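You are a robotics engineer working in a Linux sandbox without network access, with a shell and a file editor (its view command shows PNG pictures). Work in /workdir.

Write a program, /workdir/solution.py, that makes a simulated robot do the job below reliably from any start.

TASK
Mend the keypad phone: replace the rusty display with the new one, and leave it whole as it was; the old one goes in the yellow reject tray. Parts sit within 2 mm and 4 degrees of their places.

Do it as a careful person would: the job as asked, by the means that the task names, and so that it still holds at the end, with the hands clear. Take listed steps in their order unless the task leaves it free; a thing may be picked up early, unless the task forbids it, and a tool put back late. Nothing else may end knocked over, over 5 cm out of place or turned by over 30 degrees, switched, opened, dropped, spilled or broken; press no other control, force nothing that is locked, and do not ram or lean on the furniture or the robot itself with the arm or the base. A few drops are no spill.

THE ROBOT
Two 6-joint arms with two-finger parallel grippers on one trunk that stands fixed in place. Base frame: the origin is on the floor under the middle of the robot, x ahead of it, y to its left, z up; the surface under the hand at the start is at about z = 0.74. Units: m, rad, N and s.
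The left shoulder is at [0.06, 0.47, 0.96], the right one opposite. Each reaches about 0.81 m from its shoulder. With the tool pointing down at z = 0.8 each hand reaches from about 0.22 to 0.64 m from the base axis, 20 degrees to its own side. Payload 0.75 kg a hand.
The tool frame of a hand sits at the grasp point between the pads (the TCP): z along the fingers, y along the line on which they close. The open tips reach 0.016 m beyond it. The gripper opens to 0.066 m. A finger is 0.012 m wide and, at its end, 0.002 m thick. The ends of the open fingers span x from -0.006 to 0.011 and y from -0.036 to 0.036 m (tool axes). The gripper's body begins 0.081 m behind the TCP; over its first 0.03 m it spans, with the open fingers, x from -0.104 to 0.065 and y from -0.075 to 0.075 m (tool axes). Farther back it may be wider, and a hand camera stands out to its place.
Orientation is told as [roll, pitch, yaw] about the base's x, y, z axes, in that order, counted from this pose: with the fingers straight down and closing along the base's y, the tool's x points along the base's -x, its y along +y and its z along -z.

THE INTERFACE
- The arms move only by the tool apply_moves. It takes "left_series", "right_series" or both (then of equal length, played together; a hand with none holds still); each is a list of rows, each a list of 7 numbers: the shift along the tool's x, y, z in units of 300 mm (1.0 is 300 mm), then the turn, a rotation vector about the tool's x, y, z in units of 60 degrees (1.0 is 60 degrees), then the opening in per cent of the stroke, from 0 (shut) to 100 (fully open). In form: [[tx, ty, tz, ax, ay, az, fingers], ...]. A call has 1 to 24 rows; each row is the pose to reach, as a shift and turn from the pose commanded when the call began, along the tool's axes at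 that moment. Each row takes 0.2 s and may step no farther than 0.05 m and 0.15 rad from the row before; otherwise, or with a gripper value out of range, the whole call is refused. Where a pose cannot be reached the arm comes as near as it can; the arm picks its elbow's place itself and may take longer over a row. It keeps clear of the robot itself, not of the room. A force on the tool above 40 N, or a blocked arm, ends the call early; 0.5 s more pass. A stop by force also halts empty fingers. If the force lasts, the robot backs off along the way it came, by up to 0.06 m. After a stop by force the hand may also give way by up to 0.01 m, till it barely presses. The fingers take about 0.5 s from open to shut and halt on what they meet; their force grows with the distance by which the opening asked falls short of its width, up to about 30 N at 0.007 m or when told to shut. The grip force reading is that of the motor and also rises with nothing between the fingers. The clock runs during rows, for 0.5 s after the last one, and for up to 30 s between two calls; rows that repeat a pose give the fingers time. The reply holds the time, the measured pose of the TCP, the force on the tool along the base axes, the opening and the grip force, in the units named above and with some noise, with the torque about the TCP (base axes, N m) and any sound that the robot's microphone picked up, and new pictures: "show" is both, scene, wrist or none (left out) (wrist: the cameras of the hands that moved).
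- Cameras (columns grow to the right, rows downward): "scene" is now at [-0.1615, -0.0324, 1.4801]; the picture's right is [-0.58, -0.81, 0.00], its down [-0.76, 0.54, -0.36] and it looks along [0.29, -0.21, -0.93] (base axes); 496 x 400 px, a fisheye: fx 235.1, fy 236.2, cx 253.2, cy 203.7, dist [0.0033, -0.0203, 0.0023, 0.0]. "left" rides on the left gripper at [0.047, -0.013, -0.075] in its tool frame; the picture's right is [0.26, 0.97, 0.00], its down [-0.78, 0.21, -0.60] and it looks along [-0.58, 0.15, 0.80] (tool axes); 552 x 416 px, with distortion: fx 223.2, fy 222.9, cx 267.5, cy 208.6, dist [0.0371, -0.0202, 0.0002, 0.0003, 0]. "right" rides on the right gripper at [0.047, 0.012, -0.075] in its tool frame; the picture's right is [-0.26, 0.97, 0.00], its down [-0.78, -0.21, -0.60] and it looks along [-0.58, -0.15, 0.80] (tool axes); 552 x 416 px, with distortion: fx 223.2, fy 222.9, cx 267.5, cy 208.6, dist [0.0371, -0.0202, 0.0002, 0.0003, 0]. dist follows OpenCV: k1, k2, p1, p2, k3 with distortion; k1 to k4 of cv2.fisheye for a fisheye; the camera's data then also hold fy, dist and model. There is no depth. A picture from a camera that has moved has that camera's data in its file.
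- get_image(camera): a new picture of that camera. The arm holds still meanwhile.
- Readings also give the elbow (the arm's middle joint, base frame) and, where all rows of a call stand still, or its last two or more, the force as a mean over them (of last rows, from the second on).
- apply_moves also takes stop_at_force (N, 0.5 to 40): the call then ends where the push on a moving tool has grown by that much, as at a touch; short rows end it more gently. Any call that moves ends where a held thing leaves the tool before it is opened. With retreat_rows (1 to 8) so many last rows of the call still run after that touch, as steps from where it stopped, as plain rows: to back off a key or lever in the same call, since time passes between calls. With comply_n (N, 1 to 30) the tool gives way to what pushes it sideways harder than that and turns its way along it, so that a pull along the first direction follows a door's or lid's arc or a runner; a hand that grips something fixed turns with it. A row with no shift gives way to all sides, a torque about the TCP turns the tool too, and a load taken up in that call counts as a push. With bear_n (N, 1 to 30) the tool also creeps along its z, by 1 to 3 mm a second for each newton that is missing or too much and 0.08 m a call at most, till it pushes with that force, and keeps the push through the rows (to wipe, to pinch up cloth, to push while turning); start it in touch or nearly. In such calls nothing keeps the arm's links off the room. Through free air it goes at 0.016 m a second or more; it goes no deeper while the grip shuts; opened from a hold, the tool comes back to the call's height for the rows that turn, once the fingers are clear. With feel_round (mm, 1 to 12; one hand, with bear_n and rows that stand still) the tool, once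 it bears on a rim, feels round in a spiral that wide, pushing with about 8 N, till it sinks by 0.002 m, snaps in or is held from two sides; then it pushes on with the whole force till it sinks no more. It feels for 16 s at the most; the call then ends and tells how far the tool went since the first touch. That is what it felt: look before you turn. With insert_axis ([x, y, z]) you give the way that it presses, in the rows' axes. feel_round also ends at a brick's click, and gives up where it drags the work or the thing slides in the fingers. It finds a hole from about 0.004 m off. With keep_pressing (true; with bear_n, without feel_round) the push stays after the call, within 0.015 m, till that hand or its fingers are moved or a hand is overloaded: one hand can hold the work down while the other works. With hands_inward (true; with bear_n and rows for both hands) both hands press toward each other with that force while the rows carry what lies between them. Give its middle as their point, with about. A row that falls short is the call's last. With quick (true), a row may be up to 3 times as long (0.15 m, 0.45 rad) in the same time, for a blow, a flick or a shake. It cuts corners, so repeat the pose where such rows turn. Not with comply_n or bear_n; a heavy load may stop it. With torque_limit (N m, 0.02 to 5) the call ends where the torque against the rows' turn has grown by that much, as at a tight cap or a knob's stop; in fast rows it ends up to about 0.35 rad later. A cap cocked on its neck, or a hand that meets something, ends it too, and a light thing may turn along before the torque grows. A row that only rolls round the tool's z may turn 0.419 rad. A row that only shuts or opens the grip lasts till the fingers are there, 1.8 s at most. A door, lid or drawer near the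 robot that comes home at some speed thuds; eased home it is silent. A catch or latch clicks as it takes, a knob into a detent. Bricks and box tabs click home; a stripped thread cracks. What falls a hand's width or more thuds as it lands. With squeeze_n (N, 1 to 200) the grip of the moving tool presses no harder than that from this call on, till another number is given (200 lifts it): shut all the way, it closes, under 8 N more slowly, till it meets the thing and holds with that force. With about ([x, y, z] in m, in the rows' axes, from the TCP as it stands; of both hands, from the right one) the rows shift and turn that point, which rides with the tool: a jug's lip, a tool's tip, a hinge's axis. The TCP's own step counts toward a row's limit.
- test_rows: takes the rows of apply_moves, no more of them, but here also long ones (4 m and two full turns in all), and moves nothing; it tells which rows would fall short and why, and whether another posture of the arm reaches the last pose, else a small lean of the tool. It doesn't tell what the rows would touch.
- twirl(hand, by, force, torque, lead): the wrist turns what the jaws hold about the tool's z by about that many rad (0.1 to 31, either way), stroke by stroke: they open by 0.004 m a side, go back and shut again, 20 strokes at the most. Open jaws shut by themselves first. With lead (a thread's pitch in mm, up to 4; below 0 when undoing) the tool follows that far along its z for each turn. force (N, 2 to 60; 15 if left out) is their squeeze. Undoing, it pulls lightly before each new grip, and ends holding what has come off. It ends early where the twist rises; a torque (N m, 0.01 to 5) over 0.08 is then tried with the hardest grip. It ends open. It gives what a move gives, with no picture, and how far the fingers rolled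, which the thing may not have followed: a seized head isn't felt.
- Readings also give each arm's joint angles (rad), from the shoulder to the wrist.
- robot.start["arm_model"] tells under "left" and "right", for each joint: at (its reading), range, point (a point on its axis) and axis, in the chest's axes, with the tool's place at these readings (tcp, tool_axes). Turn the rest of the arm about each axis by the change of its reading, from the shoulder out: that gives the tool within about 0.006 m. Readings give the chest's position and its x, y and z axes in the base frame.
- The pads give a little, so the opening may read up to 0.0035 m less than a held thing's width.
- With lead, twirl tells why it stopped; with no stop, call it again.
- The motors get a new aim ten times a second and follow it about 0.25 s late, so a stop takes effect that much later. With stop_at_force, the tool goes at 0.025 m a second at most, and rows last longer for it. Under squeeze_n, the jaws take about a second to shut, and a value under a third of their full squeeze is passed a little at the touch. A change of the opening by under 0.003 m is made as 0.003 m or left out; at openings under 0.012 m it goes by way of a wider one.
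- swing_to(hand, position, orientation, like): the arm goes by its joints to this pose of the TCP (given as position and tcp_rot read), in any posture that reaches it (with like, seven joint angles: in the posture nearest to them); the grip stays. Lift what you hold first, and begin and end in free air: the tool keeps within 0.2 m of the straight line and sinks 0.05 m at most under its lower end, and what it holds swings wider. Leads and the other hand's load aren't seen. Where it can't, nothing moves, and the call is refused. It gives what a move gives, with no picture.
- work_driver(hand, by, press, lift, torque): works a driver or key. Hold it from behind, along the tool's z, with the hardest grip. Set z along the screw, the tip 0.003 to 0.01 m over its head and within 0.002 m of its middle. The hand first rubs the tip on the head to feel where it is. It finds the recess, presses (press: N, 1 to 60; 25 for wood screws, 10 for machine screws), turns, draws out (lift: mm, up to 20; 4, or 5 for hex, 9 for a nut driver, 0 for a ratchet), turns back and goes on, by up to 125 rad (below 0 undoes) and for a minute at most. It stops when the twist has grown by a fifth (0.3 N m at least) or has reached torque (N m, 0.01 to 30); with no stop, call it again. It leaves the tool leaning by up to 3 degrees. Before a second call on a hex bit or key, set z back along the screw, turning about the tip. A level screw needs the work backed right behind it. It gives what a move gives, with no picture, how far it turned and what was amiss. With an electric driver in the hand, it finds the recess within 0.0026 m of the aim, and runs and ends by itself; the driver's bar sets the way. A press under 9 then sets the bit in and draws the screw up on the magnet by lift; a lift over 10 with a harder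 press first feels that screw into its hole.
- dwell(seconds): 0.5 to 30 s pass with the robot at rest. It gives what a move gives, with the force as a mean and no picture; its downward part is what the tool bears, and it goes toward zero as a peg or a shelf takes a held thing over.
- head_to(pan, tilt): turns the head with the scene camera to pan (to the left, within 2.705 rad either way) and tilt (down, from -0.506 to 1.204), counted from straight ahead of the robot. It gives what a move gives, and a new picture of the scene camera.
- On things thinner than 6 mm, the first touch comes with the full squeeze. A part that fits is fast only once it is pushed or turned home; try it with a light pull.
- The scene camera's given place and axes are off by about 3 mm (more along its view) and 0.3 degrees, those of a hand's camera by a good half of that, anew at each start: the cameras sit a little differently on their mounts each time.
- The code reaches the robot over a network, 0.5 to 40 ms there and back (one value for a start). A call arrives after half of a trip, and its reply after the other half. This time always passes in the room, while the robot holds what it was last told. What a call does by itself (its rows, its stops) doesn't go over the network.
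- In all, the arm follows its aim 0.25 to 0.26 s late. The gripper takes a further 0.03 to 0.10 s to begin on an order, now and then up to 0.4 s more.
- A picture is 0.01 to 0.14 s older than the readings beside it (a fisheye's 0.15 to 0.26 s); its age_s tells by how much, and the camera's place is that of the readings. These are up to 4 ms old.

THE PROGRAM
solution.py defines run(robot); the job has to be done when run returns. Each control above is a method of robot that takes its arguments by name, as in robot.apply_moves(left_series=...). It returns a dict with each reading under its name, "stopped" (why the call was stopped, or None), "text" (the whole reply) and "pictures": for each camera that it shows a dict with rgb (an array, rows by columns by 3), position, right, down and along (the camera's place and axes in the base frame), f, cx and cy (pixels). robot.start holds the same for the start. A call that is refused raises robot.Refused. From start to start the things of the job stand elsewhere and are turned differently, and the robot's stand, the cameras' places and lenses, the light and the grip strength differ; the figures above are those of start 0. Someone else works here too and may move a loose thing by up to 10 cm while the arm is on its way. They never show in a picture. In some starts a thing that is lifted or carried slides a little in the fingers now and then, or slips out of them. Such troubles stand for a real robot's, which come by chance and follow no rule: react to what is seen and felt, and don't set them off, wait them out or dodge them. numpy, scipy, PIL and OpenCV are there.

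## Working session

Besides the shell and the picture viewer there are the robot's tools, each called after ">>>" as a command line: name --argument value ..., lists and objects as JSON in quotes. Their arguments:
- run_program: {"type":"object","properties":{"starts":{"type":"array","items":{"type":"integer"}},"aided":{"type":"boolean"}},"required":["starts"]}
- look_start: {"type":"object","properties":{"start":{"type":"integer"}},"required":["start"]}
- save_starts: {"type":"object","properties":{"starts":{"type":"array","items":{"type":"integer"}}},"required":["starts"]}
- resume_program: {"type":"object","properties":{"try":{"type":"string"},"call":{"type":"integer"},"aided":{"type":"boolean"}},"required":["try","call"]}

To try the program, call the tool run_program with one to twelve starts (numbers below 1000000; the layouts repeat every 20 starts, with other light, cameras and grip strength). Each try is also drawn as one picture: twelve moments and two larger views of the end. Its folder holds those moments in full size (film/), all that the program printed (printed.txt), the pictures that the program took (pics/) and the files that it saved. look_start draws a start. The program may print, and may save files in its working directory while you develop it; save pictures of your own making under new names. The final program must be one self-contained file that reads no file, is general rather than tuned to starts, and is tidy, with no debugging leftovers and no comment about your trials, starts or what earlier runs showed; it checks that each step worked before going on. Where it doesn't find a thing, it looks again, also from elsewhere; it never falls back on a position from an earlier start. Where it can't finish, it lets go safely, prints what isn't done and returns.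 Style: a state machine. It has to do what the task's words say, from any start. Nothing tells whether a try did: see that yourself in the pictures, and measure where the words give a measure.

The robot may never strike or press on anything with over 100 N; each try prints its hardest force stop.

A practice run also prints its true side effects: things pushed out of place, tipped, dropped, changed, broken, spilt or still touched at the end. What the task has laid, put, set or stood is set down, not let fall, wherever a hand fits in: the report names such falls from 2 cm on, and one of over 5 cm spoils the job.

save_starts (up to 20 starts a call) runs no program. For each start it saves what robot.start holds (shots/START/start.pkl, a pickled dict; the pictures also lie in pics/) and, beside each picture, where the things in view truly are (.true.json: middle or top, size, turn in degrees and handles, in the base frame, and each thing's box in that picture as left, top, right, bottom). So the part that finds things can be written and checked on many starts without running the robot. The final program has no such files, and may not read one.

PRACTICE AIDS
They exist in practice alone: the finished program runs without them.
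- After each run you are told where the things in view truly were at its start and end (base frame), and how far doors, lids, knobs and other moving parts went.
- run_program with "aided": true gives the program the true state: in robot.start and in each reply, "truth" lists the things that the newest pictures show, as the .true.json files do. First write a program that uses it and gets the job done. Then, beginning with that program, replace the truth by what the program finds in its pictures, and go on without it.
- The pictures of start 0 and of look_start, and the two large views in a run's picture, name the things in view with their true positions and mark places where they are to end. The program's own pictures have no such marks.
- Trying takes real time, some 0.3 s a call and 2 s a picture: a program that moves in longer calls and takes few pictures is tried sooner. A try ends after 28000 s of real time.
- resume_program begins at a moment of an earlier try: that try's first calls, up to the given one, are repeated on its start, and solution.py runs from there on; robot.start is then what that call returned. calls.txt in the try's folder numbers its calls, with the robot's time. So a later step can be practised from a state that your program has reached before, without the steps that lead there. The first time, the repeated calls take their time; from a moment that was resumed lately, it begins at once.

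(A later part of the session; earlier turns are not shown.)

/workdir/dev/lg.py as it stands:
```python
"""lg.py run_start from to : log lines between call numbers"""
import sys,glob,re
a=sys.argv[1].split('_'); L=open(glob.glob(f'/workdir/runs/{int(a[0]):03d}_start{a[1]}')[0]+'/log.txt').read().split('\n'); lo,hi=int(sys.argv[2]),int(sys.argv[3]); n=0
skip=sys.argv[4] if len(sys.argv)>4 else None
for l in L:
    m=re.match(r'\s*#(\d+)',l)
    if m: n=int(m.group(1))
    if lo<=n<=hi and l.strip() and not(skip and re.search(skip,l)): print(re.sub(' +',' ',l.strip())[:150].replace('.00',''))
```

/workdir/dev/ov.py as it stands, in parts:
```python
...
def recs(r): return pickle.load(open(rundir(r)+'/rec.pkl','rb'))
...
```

```bash
cd /workdir; sed -n 328,352p src/f_mender.py; cat dev/use.sh dev/e.py dev/drop.py dev/hook.py; cat dev/sm.py
```

```text
        return all(arm.reaches(flat(pose, z) @ grasp) for z in (pose[2, 3], self.part.clear))

    def transfer(self, source, goals, most=1.0):
        """An arm, a grasp and a goal with which the part gets there in one go, or None."""
        for lean, arm in product([lean for lean in LEANS if abs(lean) < most], self.arms):
            grasp = self.part.grasp(lean)
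            if self.brings(arm, grasp, source):
                for goal in goals:
                    if self.brings(arm, grasp, goal):
                        return arm, grasp, goal
        return None

    def plan(self):
        """Chooses arm, goal and grasp; where no arm reaches both ends, the goal is on the table."""
        part, goals = self.part, self.goals()
        for most in (EASY_LEAN, 1.0):
            self.ground, way = self.place, self.transfer(part.pose, goals, most)
            if way is None:
                self.overview()
                spots = [spot for spot in self.bare_spots() if self.transfer(spot, goals, most)]
                self.ground, way = None, self.transfer(part.pose, spots, most)
            if way:
                break
        else:
            raise Trouble("no arm reaches")
#!/bin/sh
# use.sh plain | log | drop "args"
cd /workdir
case $1 in
plain) python3 -c "import sys; sys.path.insert(0,'dev'); import build; open('solution.py','w').write(build.source())";;
log) printf "import sys; sys.path.insert(0,'/workdir/dev')\nimport hook\ndef run(robot): hook.go(robot)\n" > solution.py;;
drop) printf "import sys; sys.path.insert(0,'/workdir/dev')\nimport hook,drop\ndef run(robot): hook.go(robot,lambda m: drop.prepare(m,$2))\n" > solution.py;;
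esac
def sub(f,*pairs):
    import glob
    p=glob.glob(f'/workdir/src/{f}_*.py')[0]; s=open(p).read()
    for a,b in zip(pairs[::2],pairs[1::2]):
        assert s.count(a)==1,(f,s.count(a),a[:80]); s=s.replace(a,b)
    open(p,'w').write(s)
"""practice only: lets the carried part fall at random places, to exercise the recovery"""
from hook import *
def prepare(m,seed=0,chance=1.0,only=None):
    rng=np.random.default_rng(seed+int(1e4*abs(sum(m.robot.start['left_position']))+1e4*abs(m.robot.start['right_tcp_rot'][0])))
    carry=m.carry; done=set()
    def carry2(goal):
        key=m.moves[0]; a=flat(m.arm.pose@m.grip,m.part.clear); b=flat(goal,m.part.clear); J=m.jig.pose[:2,3]
        da,db=norm(a[:2,3]-J),norm(b[:2,3]-J)
        if key not in done and min(da,db)<30:
            done.add(key)
            if rng.random()<chance and (not only or m.part.name in only):
                e=error(a,b); ss=np.linspace(0,1,400); d=np.abs(a[1,3]+ss*e[1]-J[1])
                want=rng.uniform(0,90) if rng.random()<.8 else rng.uniform(0,d.max())
                s=ss[np.argmin(np.abs(d-want))]
                p=frame(*(a[:3,3]+s*e[:3]),yaw=heading(a)+s*e[5])
                m.arm.move(a@inv(m.grip),pace=15); m.arm.move(p@inv(m.grip),pace=15)
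                m.arm.set_opening(m.span+m.part.play)
                log('DROP',m.part.name,f'{(m.arm.pose@m.grip)[1,3]-J[1]:.0f}')
                m.arm.width=0
                raise Trouble('let fall')
        carry(goal)
    m.carry=carry2
"""wraps the built program with logging"""
from dv import *
import time,os,traceback
LOG=[]; MOT=[]; REC=[]; S={}
def log(*a): LOG.append(' '.join(str(x) for x in a))
def truth(name):
    key={'cover':'battery cover','battery':'blue battery','chassis':'inner chassis','board':'phone board','jig':'front shell','reject tray':'yellow reject tray'}.get(name,name)
    for t in S.get('truth') or []:
        if t['name']==key or (name=='board' and 'circuit' in t['name']): return f" T{np.round(1000*np.array(t['centre'][:2])).astype(int)} z{t['foot_top_z'][0]*1000:.0f} y{t['yaw']+90:.0f} t{t['tilt']}"
    return ''
class Rob:
    def __init__(s,r): s.r=r; s.start=r.start; s.Refused=r.Refused; s.n=0; s.pics=0
    def __getattr__(s,k):
        def f(**kw):
            s.n+=1; s.pics+=k=='get_image'; rep=getattr(s.r,k)(**kw)
            if rep.get('truth') is not None and k=='get_image': S['truth']=rep['truth']
            for l in rep.get('text','').split('\n'):
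                if l.startswith('heard'): log('   ##',l)
            if rep.get('stopped'): log('   ## STOP',rep['stopped'][:150])
            return rep
        return f
def wrap(cls,name,after=None,before=None):
    f=getattr(cls,name)
    def g(self,*a,**k):
        if before: before(self,*a,**k)
        r=f(self,*a,**k)
        if after: after(self,r,*a,**k)
        return r
    g.__name__=name; setattr(cls,name,g)
def took(t,ok,view,fits):
    if not fits: log(f"    #{S['r'].n} {t.name} NO 0/0 n0{truth(t.name)}"); fits=[Fit(t.body,t.pose if t.pose is not None else LEVEL,t.cov,0,0,0)]; return REC.append(dict(n=S['r'].n,k=S['r'].pics,name=t.name,ok=False,body=Shape(*t.body),pose=fits[0].pose,cov=t.cov,score=0,cam=view.pose,pic={k:v for k,v in view.picture.items() if k!='rgb'},blockers=[],hand=S['m'].arm.pose,width=S['m'].arm.width,side=S['m'].arm.side,state=S.get('state'),held=False,truth=S.get('truth')))
    b=next(f for f in fits if f.pose is t.pose) if ok else min(fits,key=lambda f:f.count*(.6-f.score)-1e3*(f.count>24)); m=S['m']
    log(f"    #{S['r'].n} {t.name}{'^' if isinstance(t,Part) and b.body is t.faces[1] else ''} {'ok' if ok else 'NO'} {b.score:.2f}/{b.count}/{b.firm:.1f} n{len(fits)} {fp(b.pose)}{truth(t.name)}")
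    REC.append(dict(n=S['r'].n,k=S['r'].pics,name=t.name,ok=ok,body=Shape(*b.body),pose=b.pose,cov=b.cov,score=b.score,cam=view.pose,pic={k:v for k,v in view.picture.items() if k!='rgb'},blockers=m.blockers(t),hand=m.arm.pose,width=m.arm.width,side=m.arm.side,state=S.get('state'),held=m.grip is not None,truth=S.get('truth')))
wrap(Thing,'take',took)
def st(n):
    def f(m,*a): S['state']=n; log(f"#{S['r'].n} == {n}",*( (m.part.name,'>',m.place.name) if m.moves else ()))
    return f
for n in ('survey','look','pick','lay','insert','press','recover','finish','salvage','rescue','nudge','turn_over','put_aside'):
    if hasattr(Mender,n): wrap(Mender,n,before=st(n))
for n in ('hover','glide','lift','release','feel','touch_down'):
    if hasattr(Mender,n): wrap(Mender,n,before=lambda m,*a,n=n: log('  --',n))
wrap(Mender,'seat_miss',lambda m,r: log('  miss',f6(r)))
wrap(Arm,'view',lambda a,v: S.update(view=v))
def seen(a,o):
    m=S['m']
    if o==0 and S['state']=='pick' and m.part in m.inside:
        ft=S['view'].fit(JIG,m.part.pose@inv(m.part.seat),spread(2,.02),m.blockers(m.jig)); log('  seen',m.part.name,'pick',f6(offset(ft.pose@m.part.seat,m.part.pose)),f'{ft.score:.2f}')
wrap(Arm,'set_opening',before=seen)
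wrap(Mender,'arrived',lambda m,r: m.place is m.jig and norm((m.part.pose-m.jig.pose)[:2,3])<60 and log('  seen',m.part.name,'look',f6(offset(m.jig.pose@m.part.seat,m.part.pose)),np.array(m.part.misfit(m.jig.pose@m.part.seat)),r))
wrap(Arm,'send',lambda a,r,q,**k: MOT.append((a.side,np.array(q),a.joints.copy(),a.force,sys._getframe(2).f_code.co_name)))
wrap(Mender,'plan',lambda m,r: log('  plan',m.arm.side,f'{slope(r):.2f}','relay' if m.ground is None else '',fp(m.goal)))
def moved(n):
    return lambda a,r,*g,**k: log(f'  {n}',f6(error(g[-1],a.pose)),'f',a.force)
wrap(Arm,'move',moved('move')); wrap(Arm,'steer',moved('steer'))
wrap(Arm,'push',lambda a,r,x,**k: x and log('  push',f'[{x}]',fp(a.pose),'f',a.force))
wrap(Arm,'set_opening',lambda a,r,o: log(f'  open {o} -> {a.width:.1f}',fp(a.pose),'f',a.force))
wrap(Arm,'square',lambda a,r,run,b,s: log('  square',a.side,fp(s),'->',fp(r),'trim',(a.trim*1000).round(0)))
wrap(Arm,'level',lambda a,r,p,h: log('  level',a.side,f6(error(p,r)),'trim',(a.trim*1000).round(0)))
def go(robot,prepare=None):
    S['r']=r=Rob(robot); t=time.time()
    try:
        S['m']=m=Mender(r)
        M.print=lambda *a: log('PRINT',*a)
        if prepare: prepare(m)
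        m.run()
    except Exception: log(traceback.format_exc()); print(traceback.format_exc()[-700:])
    finally:
        open('log.txt','w').write('\n'.join(LOG)+'\n'); pickle.dump(MOT,open('mot.pkl','wb')); pickle.dump(REC,open('rec.pkl','wb'))
wrap(Mender,'free_grasps',lambda m,r,p: p is m.part.pose and log('  grasps',len(r),*[f'{c:.1f} b{m.part.bite(g):.1f} '+fp(g) for c,g in sorted(r,key=lambda e:e[0])[:2]]))
wrap(Mender,'free_pushes',lambda m,r: log('  pushes',len(r),*[f'{c:.1f} {fp(g)} {s.round()}' for c,g,s in sorted(r,key=lambda e:e[0])[:2]]))
wrap(Mender,'put_aside',lambda m,r: log('  aside',m.ground and m.ground.name,fp(m.goal)))
"""one-line-per-start summary of a run"""
import sys,glob,re
for d in sorted([d for r in sys.argv[1:] for d in glob.glob(f'/workdir/runs/{int(r):03d}_*')],key=lambda d:(d.split('/')[-1][:3],int(d.split('start')[1]))):
    L=open(d+'/log.txt').read().split('\n'); out=[]; last=None; drop=None
    for l in L:
        s=l.strip()
        if '== ' in l:
            w=s.split(); k=w[2]
            if w[3:]!=last and w[3:]: out.append(' '+w[3][:3]+':'); last=w[3:]
            if k in('lay','insert','press','pick','rescue','nudge','turn_over'): out.append({'lay':'L','insert':'I','press':'P','pick':'','rescue':'S','nudge':'N','turn_over':'T'}[k])
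            elif k=='finish': out.append(f' END{w[0]} ')
            if k=='recover' and out[-1][-1]=='>': out.append(w[0])
        elif s.startswith('DROP'): drop=' '.join(s.split()[1:-1]); out.append(f'[d{s.split()[-1]}')
        elif drop and re.match(r'#\d+ '+drop,s):
            t=re.search(r' t(\d+)$',s); z=re.search(r' z(\d+)',s); out.append(f" t{t.group(1) if t else '?'} z{int(z.group(1))-740 if z else '?'}{'^' if '^' in s else ''}{' NO' if ' NO ' in s else ''}]"); drop=None
        elif s=='-- glide': out.append('g')
        elif s.startswith('## heard') and 'thud' in s: out.append('(thud)')
        elif s.startswith('PRINT') and 'let fall' not in s:
            m=s.split(': ',1)[1]; out.append('!' if s.startswith('PRINT not done') else '<SLIP>' if 'left the tool' in m else '<FORCE>' if 'force on' in m else '<'+m.replace('the ','')[:34]+'>')
        elif s.startswith('Traceback'): out.append(' TRACEBACK')
    print(d.split('/')[-1].replace('start',''),''.join(out))
```

```bash
cd /workdir; python3 dev/lg.py 34_19 770 860 | cut -c1-220 | head -120
```

```text
#772 == recover chassis > jig
-- release
open 55.0 -> 54.7 [363.49 -158.97 796.18 | -10 10 -8] f [-0.5 -0.5 -0.1]
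move [-0.60 -0.39 -0.71 | -2 4 1] f [ 0. 0.1 -1.5]
#775 == look chassis > jig
move [-0.16 -0.79 -0.35 | -3 -1 -1] f [ 0.2 -0.2 -2.5]
#777 chassis^ ok 0.96/96/0.7 n4 [373.96 -206.24 740.73 | 132 -38 -36] T[ 373 -203] z736 y177 t152
#777 chassis^ ok 0.99/96/0.8 n13 [372.89 -203.16 749.06 | -451 88 -56] T[ 373 -203] z736 y177 t152
move [-1.64 -0.32 -0.18 | 2 4 0] f [0.8 1.2 1.2]
#779 chassis^ ok 0.82/96/0.6 n2 [374.35 -202.70 750.22 | -156 -576 3078] T[ 373 -203] z736 y177 t152
#779 chassis^ ok 0.83/96/0.5 n8 [373.11 -203.85 754.55 | -732 55 -30] T[ 373 -203] z736 y177 t152
#779 == salvage chassis > jig
#780 jig ok 0.96/104/0.9 n1 [385.90 -109.19 739.47 | -4 -3 -5] T[ 385 -110] z766 y0 t0
#780 rails ok 0.90/69/0.0 n1 [355.05 -312.76 741 | -1 -7 12]
grasps 108 2.5 b3.5 [-12 3.91 -6.76 | 400 0 0] 2.6 b3.4 [-6 3.46 -5.69 | 398 -247 -50]
#780 == rescue chassis > jig
open 53.315897435675964 -> 54.7 [346.09 -201.82 827.41 | 2 6 -74] f [-0.7 0.3 -0.4]
move [-1.66 0.31 0.23 | -1 4 3] f [-1.1 -2.7 0.4]
#783 chassis^ ok 0.88/96/0.6 n1 [373.23 -201.97 753.11 | -721 45 -41] T[ 373 -203] z736 y177 t152
move [0.28 0.11 0.59 | 1 -1 -2] f [ 2.9 2.6 -1.4]
#785 chassis^ ok 0.86/96/0.6 n1 [373.20 -202.35 753.07 | -718 42 -42] T[ 373 -203] z736 y177 t152
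move [0.26 1.17 0.92 | 0 -3 1] f [0.7 1.6 7.5]
#787 chassis^ ok 0.85/91/0.5 n1 [373.61 -202.54 752.28 | -711 39 -43] T[ 373 -203] z736 y177 t152
PRINT chassis to jig: the fingers do not get round it
#787 == recover chassis > jig
-- release
open 53.315897435675964 -> 54.6 [361.35 -201.03 749.78 | -318 29 -47] f [-1.2 -1.1 1.3]
move [-1.06 0.05 -1.32 | 1 5 1] f [ 0.5 -0.9 -1.7]
#790 == look chassis > jig
move [-1.29 1.15 -0.17 | -1 -7 -1] f [ 1.9 2. -0.3]
#792 chassis^ ok 0.94/96/0.7 n3 [373.93 -204.37 748.71 | -687 4 -49] T[ 373 -203] z736 y177 t152
#792 chassis^ ok 0.94/96/0.7 n10 [373.93 -204.37 748.71 | -687 4 -49] T[ 373 -203] z736 y177 t152
#792 == salvage chassis > jig
#793 jig ok 0.96/112/0.9 n1 [385.67 -109.34 739.39 | -4 -3 -5] T[ 385 -110] z766 y0 t0
#793 rails ok 0.92/65/0.2 n2 [355.04 -319.38 741.16 | -0 -6 12]
grasps 126 3.2 b2.4 [18 3.48 -5.74 | 400 0 0] 3.4 b2.4 [24 3.48 -5.74 | 400 0 0]
#793 == rescue chassis > jig
open 53.315897435675964 -> 54.7 [346.95 -200.18 831.13 | -1 -7 -52] f [-0.8 -0.7 -1. ]
move [-1.29 0.07 -1.02 | -0 -0 -3] f [-1.3 -2.4 0.4]
move [1.03 0.51 -0.22 | 1 -3 -1] f [0.9 0.5 0.4]
#797 chassis^ ok 0.90/72/0.4 n1 [370.51 -202.12 754.07 | -682 2 -48] T[ 373 -203] z736 y177 t152
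move [0.02 0.63 -1.20 | -2 4 -1] f [ 2.9 2.7 -1. ]
#799 chassis^ ok 0.92/75/0.4 n1 [370.47 -201.99 754.18 | -679 -0 -48] T[ 373 -203] z736 y177 t152
move [-0.05 -1.17 -0.53 | -3 2 0] f [1.6 0.9 0.5]
#801 chassis^ ok 0.87/71/0.3 n1 [370.56 -202.67 753.07 | -675 -1 -48] T[ 373 -203] z736 y177 t152
steer [-0 0.61 1.96 | -3 0 0] f [-0.1 0.6 7.3]
#803 chassis^ ok 0.87/68/0.4 n1 [370.58 -202.70 753.15 | -655 -0 -47] T[ 373 -203] z736 y177 t152
open 0 -> 44.6 [388.46 -203.21 747.96 | -276 -13 -44] f [ 1.4 0. -1. ]
#805 chassis^ ok 0.89/57/0.4 n4 [370.03 -201.26 751.19 | -664 -0 -35] T[ 373 -202] z738 y178 t155
-- lift
move [-0.81 0.30 -1.60 | 1 5 2] f [ 2. 2. -2.6]
move [-0.94 -1.22 -1.21 | -6 3 4] f [ 0.4 0.9 -1.7]
#807 == turn_over chassis > jig
move [-0.39 -0.19 0.33 | -2 -3 -2] f [-1.5 -1.1 1. ]
open 66.0 -> 65.8 [300.29 400.24 961.49 | -0 -3 1] f [-1. -0.3 -1.2]
move [-0.32 -0.10 0.54 | 4 -4 0] f [-2.1 1.6 2.3]
#813 chassis ok 0.92/204/0.9 n3 [356.46 -7.26 883.39 | -1355 -27 41] T[350 1] z866 y1 t76
open 55000000000001 -> 54.7 [324.14 73.69 889.68 | -1563 -2 -4] f [-0.9 -0.6 -1.3]
move [1.71 -0.27 4.51 | -6 -3 -2] f [ 0.8 -0.6 -3.3]
#816 chassis ok 0.96/192/0.9 n1 [355.90 -4.56 883.93 | -1331 -13 33] T[350 1] z866 y1 t76
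move [0.65 -0.72 -1.71 | 6 1 3] f [-0.8 1.7 0.6]
#818 chassis ok 0.89/194/0.8 n1 [355.61 -4.58 883.86 | -1328 -15 34] T[350 1] z866 y1 t76
move [0.54 -0.10 2.29 | 0 -7 -1] f [-1.2 1.6 1.3]
#820 chassis ok 0.89/197/0.8 n1 [355.73 -4.35 884.09 | -1327 -15 33] T[350 1] z866 y1 t76
steer [0.16 -0.74 0.76 | 0 -4 -0] f [-2. 1.8 1.3]
#822 chassis ok 0.91/197/0.8 n1 [355.63 -4.44 883.90 | -1326 -15 32] T[350 1] z866 y1 t76
open 0 -> 44.6 [355.93 -3.15 885.38 | -1322 -145 129] f [-0.2 0.4 0. ]
#824 chassis ok 0.87/173/0.8 n1 [355.77 -4.59 883.90 | -1326 -16 31] T[350 1] z866 y1 t76
open 66.0 -> 65.6 [368.07 4.40 890.98 | 1956 10 -10] f [ 0.8 1. -1.7]
## heard: pop
move [0.19 -1.29 0.18 | -3 1 -4] f [-1.8 -2.4 -0.5]
move [0.66 -0.53 -0.91 | -1 0 0] f [-1.9 2. -1.4]
#829 == put_aside chassis > jig
aside None [418 -12 740 | 0 0 0]
#829 == lay chassis > jig
move [0.08 -0.08 0.96 | -3 1 1] f [-0.1 -0.8 1.4]
move [-0.80 -2.05 0.13 | -2 -1 -3] f [-3.8 4.7 0.8]
-- touch_down
move [-0.06 0.86 0.74 | 3 -1 1] f [ 0.5 -0.5 0.7]
steer [-0.05 1.37 0.05 | 2 -1 3] f [-0.9 -0.9 0.7]
steer [-0.30 0.34 0.29 | 8 0 5] f [-3.7 5.6 1.4]
steer [-0.23 0.16 -1.41 | 9 2 5] f [-2.8 4. -0.4]
steer [-0.43 0.06 0.09 | 9 2 5] f [-0.1 0.5 0.5]
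steer [-0.34 0.09 0.37 | 11 2 5] f [-1.9 5.4 0.1]
steer [-0.87 -0.11 -0.11 | 11 4 5] f [-3.5 4.5 0.7]
steer [0.84 -1.65 0.09 | 7 1 4] f [-3.2 4.6 1. ]
steer [0.72 -1.01 0.87 | 9 1 6] f [ 2.2 -4.6 2. ]
steer [0.74 -0.93 2.20 | 7 0 4] f [ 3.8 -5.4 5.1]
-- release
open 55000000000001 -> 54.7 [418.81 -12.64 739.03 | 8 -148 1] f [-1.5 2.3 0.9]
move [0.23 -1.01 0.69 | -0 3 -0] f [ 0.8 -1. -1.4]
#843 == look chassis > jig
move [-0.30 0.41 -0.23 | 1 -2 -1] f [ 4.7 -5.9 -1.4]
#845 chassis ok 1/204/0.9 n5 [418.61 -13.31 736.14 | -22 -8 4] T[414 -11] z740 y0 t0
#845 == pick chassis > jig
move [-1.45 1.32 0.07 | -4 0 -3] f [ 0. -1.4 -1. ]
move [0.31 0.15 -0.36 | -5 -1 3] f [-3.3 -5. -0.4]
move [0.79 1.18 1.39 | 2 -3 2] f [0.2 0.7 2.1]
#850 chassis ok 1/204/0.9 n7 [414.80 -10.64 738.09 | 9 -10 -4] T[414 -11] z740 y0 t0
plan right 0 [385.57 -109.22 772.09 | -4 -3 -5]
open 55.0 -> 54.6 [393.96 -11.74 818.76 | 1 -1 4] f [-3.4 -4. -0.2]
move [-0.41 -0.61 -0.80 | -2 1 5] f [-3.3 -3.6 0.2]
#853 chassis ok 1/204/0.9 n1 [415.14 -10.59 739.20 | 8 -8 -6] T[414 -11] z740 y0 t0
move [-0.36 -0.30 0.18 | 2 2 -1] f [-2.5 -3.5 0.6]
#855 chassis ok 0.99/204/0.9 n1 [414.93 -10.74 739.20 | 9 -6 -6] T[414 -11] z740 y0 t0
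move [0.01 0.29 -0.43 | 0 0 -1] f [-3.4 -3.6 0.5]
#857 chassis ok 0.97/204/0.9 n1 [414.90 -10.77 739.47 | 11 -6 -6] T[414 -11] z740 y0 t0
steer [0.24 0.09 0 | -2 0 -1] f [-2.7 -3.8 1.1]
#859 chassis ok 0.93/203/0.8 n1 [415 -10.79 739.58 | 12 -6 -6] T[414 -11] z740 y0 t0
open 0 -> 44.6 [403.35 -10.31 741.09 | 10 -7 -7] f [ 0.8 2.6 -0.6]
```

```bash
cd /workdir/dev; cat tr.py; python3 tr.py 34_19 'front shell' | cut -c1-200 | tail -20; cd ..; ls runs | tail -12; ls runs/034_start19 | head -20; python3 dev/sm.py 34
```

```text
"""tr.py run name... : changes of true places over a run"""
import sys,ov,numpy as np
last={}
for e in ov.recs(sys.argv[1]):
    for t in e['truth'] or []:
        if any(n in t['name'] for n in sys.argv[2:]):
            k=t['name']+('' if t['name']!='parts board' else str(t['centre'][1]<-.15)); c=np.array(t['centre'])*1000
            if k not in last or np.abs(c-last[k]).max()>2.5: print(f"#{e['n']} {e['state']} {t['name'][-9:]} {c.round().astype(int)}",end='; '); last[k]=c
print()
#7 survey ont shell [ 385 -110  771]; #845 look ont shell [ 385 -117  771]; 
033_start46
033_start47
033_start48
033_start49
033_start50
033_start51
034_start12
034_start14
034_start17
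034_start18
034_start19
034_start9
calls.txt
film
film.png
log.txt
mot.pkl
pics
printed.txt
rec.pkl
solution.py
034_9  cov:L<SLIP>#39L bat:L[d-192 t0 z15]L cha:L[d-6 t6 z30]L boa:L[d-85 t34 z0]S<fingers did not close on it>#216NSTLL<fingers do not get round it>#348<fingers do not get round it>#362SL END#396 !!!!!!!
034_12  cov:L[d-57 t13 z0]NL bat:L[d-7 t4 z38]L cha:L[d-29 t151 z-4^]STLL boa:L[d-61 t1 z6]SL rus:L[d19 t4 z29]L new:LI[d42 t90 z0 NO]<new display is not to be seen>#536<new display is not to be seen>#607<new display is not to be seen>#676<new display is not to be seen>#745<new display is not to be seen>#810<new display is not to be seen>#877<row 1 steps farther than a row can>#904<row 1 steps farther than a row can>#905<row 1 steps farther than a row can>#906<row 1 steps farther than a row can>#907<row 1 steps farther than a row can>#908<row 1 steps farther than a row can> END#909 <row 1 steps farther than a row can>!!!!!
034_14  cov:L[d-201 t0 z15]L bat:L[d-22 t169 z0^]STLL cha:L[d-47 t1 z6]SL boa:L[d-6 t0 z37]L rus:L[d54 t12 z0]SLL<reject tray is not where it was>#416L<reject tray is not where it was>#422L<reject tray is not where it was>#428L<reject tray is not where it was>#434L<reject tray is not where it was>#440L<reject tray is not where it was>#446L<reject tray is not where it was>#452L<reject tray is not where it was>#458L<reject tray is not where it was>#464L<reject tray is not where it was>#470L<reject tray is not where it was> END#476 !!!!!!
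034_17  cov:L[d-87 t18 z0]SL bat:L[d-26 t167 z0^]STLL cha:L[d-62 t1 z6]L boa:L[d-67 t0 z0]NL rus:L[d45 t10 z0]SLL new:LI[d23 t11 z0]SLIg boa:I[d-14 t3 z33]Ig cha:I[d-40 t41 z0^]NIgP bat:I[d-75 t0 z0]SLIg cov:I[d-41 t162 z0^]STLIgP END#1114 
034_18  cov:L[d-142 t0 z15]L bat:L[d-69 t2 z6]L cha:L[d-114 t0 z15]L boa:L[d-37 t14 z0]NSL<rails is not where it was>#251LL rus:L[d43 t17 z0]SLL new:I[d15 t10 z29]SLIg boa:I[d-11 t2 z33]Ig cha:SLI[d-62 t1 z6]NIgP bat:I[d-24 t167 z0^]STLIg cov:I[d-200 t0 z15]IgP END#1049 
034_19  cov:L[d-33 t149 z0]STLL bat:L[d-66 t12 z0]SL cha:L[d-72 t20 z0]NSL boa:L[d-43 t12 z0]NSL rus:L[d22 t9 z0]SLL new:L<SLIP>#496SLI[d61 t0 z0]SLIg boa:I[d-70 t0 z0]NIg cha:I[d-50 t152 z-4^]S<fingers do not get round it>#787STLIgggIgggg<it does not sink into its seat>#1059LIgIggIgIg END#1308 !!!
```

```bash
cd /workdir/dev; python3 - <<'E'
import ov,numpy as np
for e in ov.recs('34_19'):
    if 760<e['n']<900:
        for t in e['truth'] or []:
            if 'front shell' in t['name']: print(e['n'],e['name'],np.round(1000*np.array(t['centre']),1),t['yaw'],t['tilt'],end=' | ')
E
cat ov.py; cd ..; python3 dev/ov.py x 34_19:780 34_19:801 34_19:805 34_19:850
```

```text
761 chassis [ 385. -110.  771.] -90.0 0 | 763 chassis [ 385. -110.  771.] -90.0 0 | 765 chassis [ 385. -110.  771.] -90.0 0 | 767 chassis [ 385. -110.  771.] -90.0 0 | 777 chassis [ 385. -110.  771.] -90.0 0 | 777 chassis [ 385. -110.  771.] -90.0 0 | 779 chassis [ 385. -110.  771.] -90.0 0 | 779 chassis [ 385. -110.  771.] -90.0 0 | 780 jig [ 385. -110.  771.] -90.0 0 | 780 rails [ 385. -110.  771.] -90.0 0 | 783 chassis [ 385. -110.  771.] -90.0 0 | 785 chassis [ 385. -110.  771.] -90.0 0 | 787 chassis [ 385. -110.  771.] -90.0 0 | 792 chassis [ 385. -110.  771.] -90.0 0 | 792 chassis [ 385. -110.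  771.] -90.0 0 | 793 jig [ 385. -110.  771.] -90.0 0 | 793 rails [ 385. -110.  771.] -90.0 0 | 797 chassis [ 385. -110.  771.] -90.0 0 | 799 chassis [ 385. -110.  771.] -90.0 0 | 801 chassis [ 385. -110.  771.] -90.0 0 | 803 chassis [ 385. -110.  771.] -90.0 0 | 805 chassis [ 385. -110.  771.] -90.0 0 | 813 chassis [ 385. -110.  771.] -90.0 0 | 816 chassis [ 385. -110.  771.] -90.0 0 | 818 chassis [ 385. -110.  771.] -90.0 0 | 820 chassis [ 385. -110.  771.] -90.0 0 | 822 chassis [ 385. -110.  771.] -90.0 0 | 824 chassis [ 385. -110.  771.] -90.0 0 | 845 chassis [ 385. -117.  771.] -89.0 0 | 850 chassis [ 385. -117.  771.] -89.0 0 | 853 chassis [ 385. -117.  771.] -89.0 0 | 855 chassis [ 385. -117.  771.] -89.0 0 | 857 chassis [ 385. -117.  771.] -89.0 0 | 859 chassis [ 385. -117.  771.] -89.0 0 | 861 chassis [ 385. -117.  771.] -89.0 0 | 866 chassis [ 385. -117.  771.] -89.0 0 | 866 jig [ 385. -117.  771.] -89.0 0 | 868 chassis [ 385. -117.  771.] -89.0 0 | 868 jig [ 385. -117.  771.] -89.0 0 | 869 chassis [ 385. -117.  771.] -89.0 0 | 869 jig [ 385. -117.  771.] -89.0 0 | 871 chassis [ 385. -117.  771.] -89.0 0 | 871 jig [ 385. -117.  771.] -89.0 0 | 873 chassis [ 385. -117.  771.] -89.0 0 | 873 jig [ 385. -117.  771.] -89.0 0 | 875 chassis [ 385. -117.  771.] -89.0 0 | 875 jig [ 385. -117.  771.] -89.0 0 | 877 chassis [ 385. -117.  771.] -89.0 0 | 877 jig [ 385. -117.  771.] -89.0 0 | 879 chassis [ 385. -117.  771.] -89.0 0 | 879 jig [ 385. -117.  771.] -89.0 0 | 881 chassis [ 385. -117.  771.] -89.0 0 | 881 jig [ 385. -117.  771.] -89.0 0 | 883 chassis [ 385. -117.  771.] -89.0 0 | 883 jig [ 385. -117.  771.] -89.0 0 | 885 chassis [ 385. -117.  771.] -89.0 0 | 885 jig [ 385. -117.  771.] -89.0 0 | 887 chassis [ 385. -117.  771.] -89.0 0 | 887 jig [ 385. -117.  771.]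 -89.0 0 | 890 chassis [ 385. -117.  771.] -89.0 0 | 890 jig [ 385. -117.  771.] -89.0 0 | 892 chassis [ 385. -117.  771.] -89.0 0 | 892 jig [ 385. -117.  771.] -89.0 0 | 893 chassis [ 385. -117.  771.] -89.0 0 | 893 jig [ 385. -117.  771.] -89.0 0 | 895 chassis [ 385. -117.  771.] -89.0 0 | 895 jig [ 385. -117.  771.] -89.0 0 | 897 chassis [ 385. -117.  771.] -89.0 0 | 897 jig [ 385. -117.  771.] -89.0 0 | 899 chassis [ 385. -117.  771.] -89.0 0 | 899 jig [ 385. -117.  771.] -89.0 0 | import sys; sys.path.insert(0,'/workdir/dev')
from dv import *
BODY={'jig':JIG,'rails':RAILS,'reject tray':TRAY,'cover':COVER,'battery':BATTERY,'chassis':CHASSIS,'board':BOARD,'rusty display':DISPLAY,'new display':DISPLAY}
def rundir(r):
    a=str(r).split('_'); return glob.glob(f'/workdir/runs/{int(a[0]):03d}_'+(f'start{a[1]}' if a[1:] else '*'))[0]
def recs(r): return pickle.load(open(rundir(r)+'/rec.pkl','rb'))
def files(r): return sorted([f for f in glob.glob(rundir(r)+'/pics/*.png') if '/000_' not in f],key=lambda f:int(f.split('/')[-1].split('_')[0]))
def viewof(r,e):
    rgb=cv2.imread(files(r)[e['k']-1])[...,::-1].copy()
    v=View({**e['pic'],'rgb':rgb},e['cam'])
    for s in (-1,1): v.hide(apply(e['hand'],finger_hull(e['width'],s)))
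    return v
def overlay(r,n,R=None,zoom=1,crop=None,plain=False):
    R=R or recs(r); es=[e for e in R if e['n']>=n]; es=[e for e in es if e['n']==es[0]['n']]
    im=draw(viewof(r,es[0]),[] if plain else [(e.get('body',BODY[e['name']]),e['pose'],e['blockers']) for e in es],zoom,mask=False)
    if crop: im=np.ascontiguousarray(im[int(crop[2]*zoom):int(crop[3]*zoom),int(crop[0]*zoom):int(crop[1]*zoom)])
    cv2.putText(im,f"{r}#{es[0]['n']} "+' '.join(f"{e['name']} {e['score']:.2f}" for e in es),(4,14),0,.45,(255,255,0),1,cv2.LINE_AA)
    return im
if __name__=='__main__':
    a=sys.argv[1:]; z='-z' in a; p='-p' in a; a=[x for x in a if x[0]!='-']; ims=[]
    for x in a[1:]:
        r,n=x.split(':') if ':' in x else (a[0],x)
        ims.append(overlay(r,int(n),zoom=2 if z else 1,crop=(120,400,0,280) if z else None,plain=p))
    show(ims,min(len(ims),3))
```

View /workdir/pics/v.png

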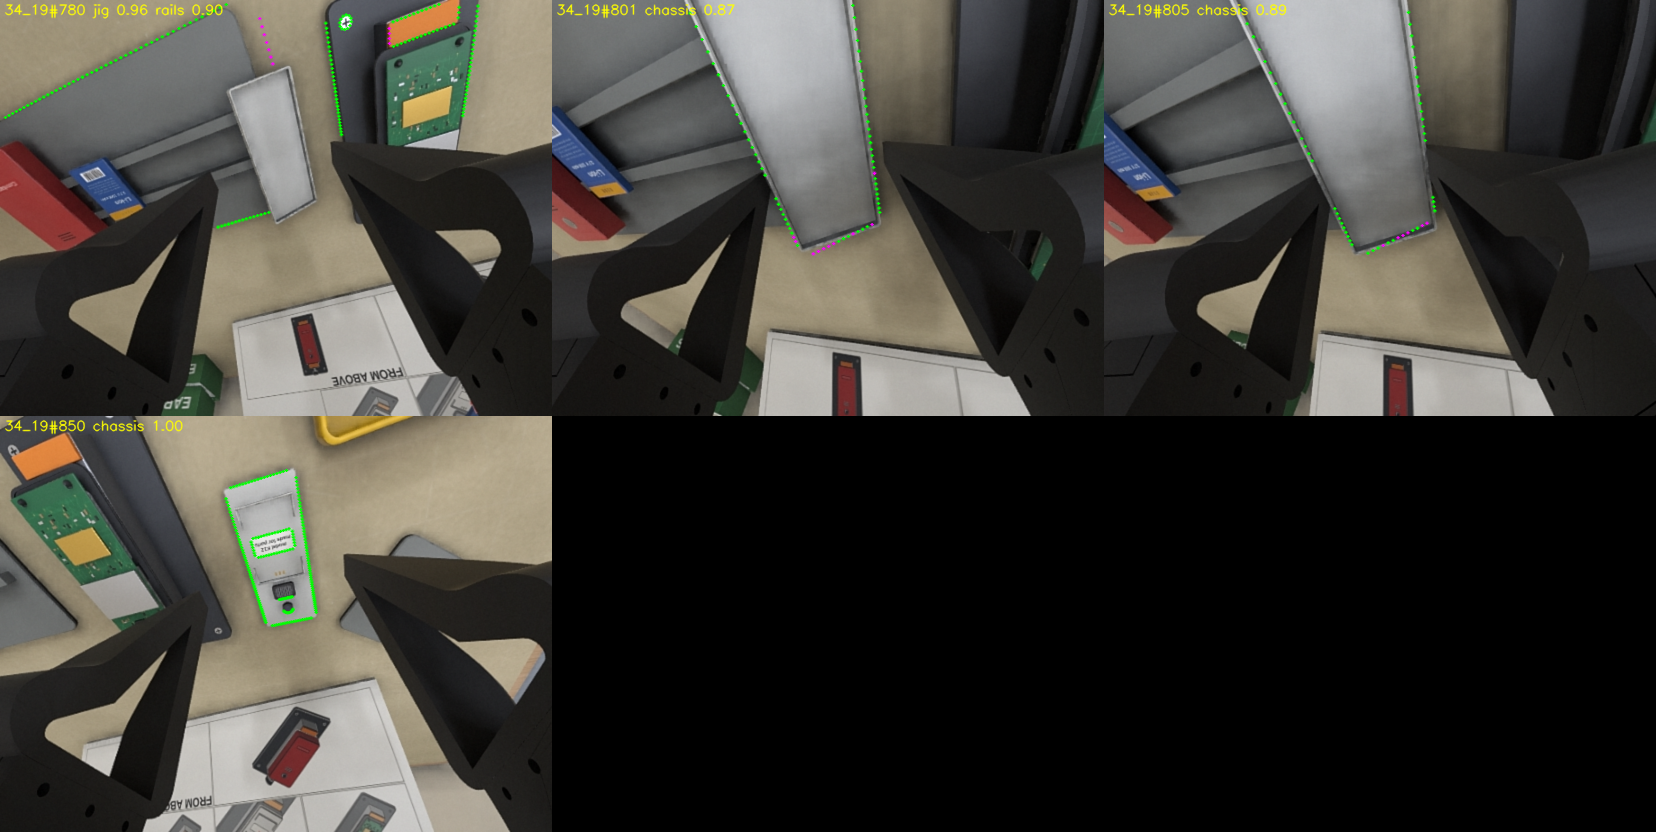

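```bash
cd /workdir; python3 dev/lg.py 34_12 895 906 | cut -c1-220 | head -40; sed -n '900,906p' runs/034_start12/calls.txt | cut -c1-300; python3 dev/lg.py 34_9 330 396 '^steer' | cut -c1-200 | head -60
```

```text
#898 new display NO 0/0 n0 T[364 -62] z740 y9 t90
#898 new display NO 0/0 n0 T[364 -62] z740 y9 t90
move [0.54 -0.29 0.35 | -1 -2 -1] f [-0.4 1.2 -2.1]
move [1.58 0.14 6.94 | 7 -7 3] f [-7.3 -4.1 2.4]
move [7.57 10.93 41.47 | 32 -59 6] f [-17. -7.1 26.2]
#903 new display NO 0/0 n0
#903 new display NO 0/0 n0
PRINT new display to jig: row 1 steps farther than a row can; nothing moved
#904 == recover new display > jig
-- release
PRINT new display to jig: row 1 steps farther than a row can; nothing moved
#905 == recover new display > jig
-- release
PRINT new display to jig: row 1 steps farther than a row can; nothing moved
#906 == recover new display > jig
-- release
PRINT new display to jig: row 1 steps farther than a row can; nothing moved
900 1961.3 s swing_to
901 1966.6 s apply_moves
902 1968.1 s apply_moves
903 1968.2 s get_image
#335 == look board > rails
move [-0.20 1.30 0.36 | 0 0 -0] f [ 1. -1.7 -2. ]
move [-2.37 0.22 0.53 | -1 3 -3] f [-0.8 -2. 0.7]
#339 board ok 1/214/1.0 n6 [260.73 -74.45 741.43 | 15 -4 -1602] T[263 -72] z740 y269 t0
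#339 == pick board > rails
plan right 0.05 [401.71 -322.77 755.93 | 1 1 -16]
open 48000000000001 -> 48.0 [260.28 -47.30 817.74 | -2 3 -1575] f [-0.5 0.5 0.1]
move [0.42 -0.65 -0.43 | -3 3 0] f [-0.3 0. 1.5]
#342 board ok 1/209/0.9 n1 [260.25 -75.13 742.66 | 17 3 -1601] T[263 -72] z740 y269 t0
move [0.67 -0.70 0.31 | 1 1 -2] f [0.6 0.4 0.3]
#344 board ok 1/202/0.9 n1 [259.69 -74.87 743.01 | 17 2 -1601] T[263 -72] z740 y269 t0
move [-0.81 -0.10 -0.48 | 1 2 3] f [ 0.2 -1.2 1.4]
#346 board ok 1/197/0.9 n1 [259.81 -74.87 743.25 | 16 3 -1601] T[263 -72] z740 y269 t0
steer [-0.81 0.19 2.70 | 3 0 11] f [-1.8 -3.7 11.2]
#348 board ok 1/201/0.9 n1 [259.96 -74.90 743.12 | 16 3 -1601] T[263 -72] z740 y269 t0
PRINT board to rails: the fingers do not get round it
#348 == recover board > rails
-- release
open 48000000000001 -> 48.0 [258.93 -73.16 744.69 | 59 45 -1587] f [ 0.1 0.9 -0.7]
move [1.16 1.11 1.32 | 3 -5 2] f [ 1.2 1.8 -2.4]
#351 == look board > rails
move [0.93 1.63 2.26 | 4 -1 -2] f [ 1. 0.3 -0.9]
#353 board ok 1/214/1.0 n6 [260.20 -74.45 741.33 | 26 -12 -1602] T[263 -72] z740 y269 t0
#353 == pick board > rails
plan right 0.05 [401.71 -322.77 755.93 | 1 1 -16]
open 48000000000001 -> 48.0 [261.40 -55.48 825.33 | 86 81 -1603] f [ 0.3 -1.3 -0.5]
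move [0.88 -0.62 -0.15 | 2 1 -0] f [-0.2 0. 1.9]
#356 board ok 0.99/209/0.9 n1 [260.12 -74.61 742.45 | 22 -1 -1600] T[263 -72] z740 y269 t0
move [-0.92 -0.82 -0.99 | 0 -0 1] f [-0.5 -0.9 1.3]
#358 board ok 1/202/0.9 n1 [260.11 -74.86 742.92 | 18 1 -1600] T[263 -72] z740 y269 t0
move [-0.31 0.56 0.96 | -1 -3 0] f [-0.8 -2.2 1.5]
#360 board ok 1/203/0.9 n1 [259.88 -74.83 742.99 | 17 3 -1600] T[263 -72] z740 y269 t0
steer [1.19 1.97 3.46 | 21 -11 1] f [ 0.3 -0.3 14.7]
#362 board ok 0.99/207/0.9 n1 [259.90 -74.86 743.13 | 17 3 -1600] T[263 -72] z740 y269 t0
PRINT board to rails: the fingers do not get round it
#362 == recover board > rails
-- release
open 48000000000001 -> 48.0 [261.57 -71.91 745.31 | 83 47 -1602] f [0.2 0.6 0.7]
move [-0.01 -0.28 -0.24 | -5 0 -1] f [-0.4 1.1 -2.2]
#365 == look board > rails
move [-1.78 1.23 1.33 | 4 1 5] f [ 1.1 0.5 -2. ]
#367 board ok 1/214/1.0 n6 [260.43 -74.76 741.30 | 18 -4 -1602] T[263 -72] z740 y269 t0
#367 == salvage board > rails
grasps 127 1.1 b3.4 [0 0 -0.30 | 0 0 3142] 1.3 b3.4 [6 -0 -0.30 | 0 0 3142]
#368 == rescue board > rails
open 480000000000014 -> 48.0 [257.04 -55.46 824.41 | 83 82 -1595] f [-0.2 -0.5 -0.2]
move [0.31 -0.61 -0.65 | 0 -2 -5] f [ 1.7 3.3 -2.2]
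#372 board ok 0.96/201/0.9 n1 [262.29 -75.13 742.03 | 14 -4 -1601] T[263 -72] z740 y269 t0
move [0.23 0.30 0.26 | 1 3 -3] f [-1. -2.9 1.2]
#374 board ok 0.98/194/0.9 n1 [261.87 -75.16 742.39 | 12 -3 -1601] T[263 -72] z740 y269 t0
move [-0.22 0.41 -0 | 5 -2 -2] f [0.7 0.6 1. ]
#376 board ok 0.98/193/0.9 n1 [261.71 -75.15 742.72 | 11 -2 -1602] T[263 -72] z740 y269 t0
steer [-0.32 -0.06 1.77 | 2 -2 -2] f [-0.6 -3.2 8.8]
#378 board ok 0.98/194/0.9 n1 [261.90 -75.07 742.76 | 10 -1 -1601] T[263 -72] z740 y269 t0
open 0 -> 41.0 [261.31 -75.16 744.39 | -2 -11 1540] f [-0.8 -1.3 0.1]
#380 board ok 0.96/180/0.9 n1 [262.43 -75.23 743.35 | 11 -2 -1601] T[263 -73] z741 y269 t0
-- lift
move [-0.28 0.45 0.28 | 1 -1 0] f [ 2.1 2. -1.5]
move [0.37 0.93 -0.04 | 5 1 2] f [ 0.8 1.2 -3. ]
#382 == put_aside board > rails
```

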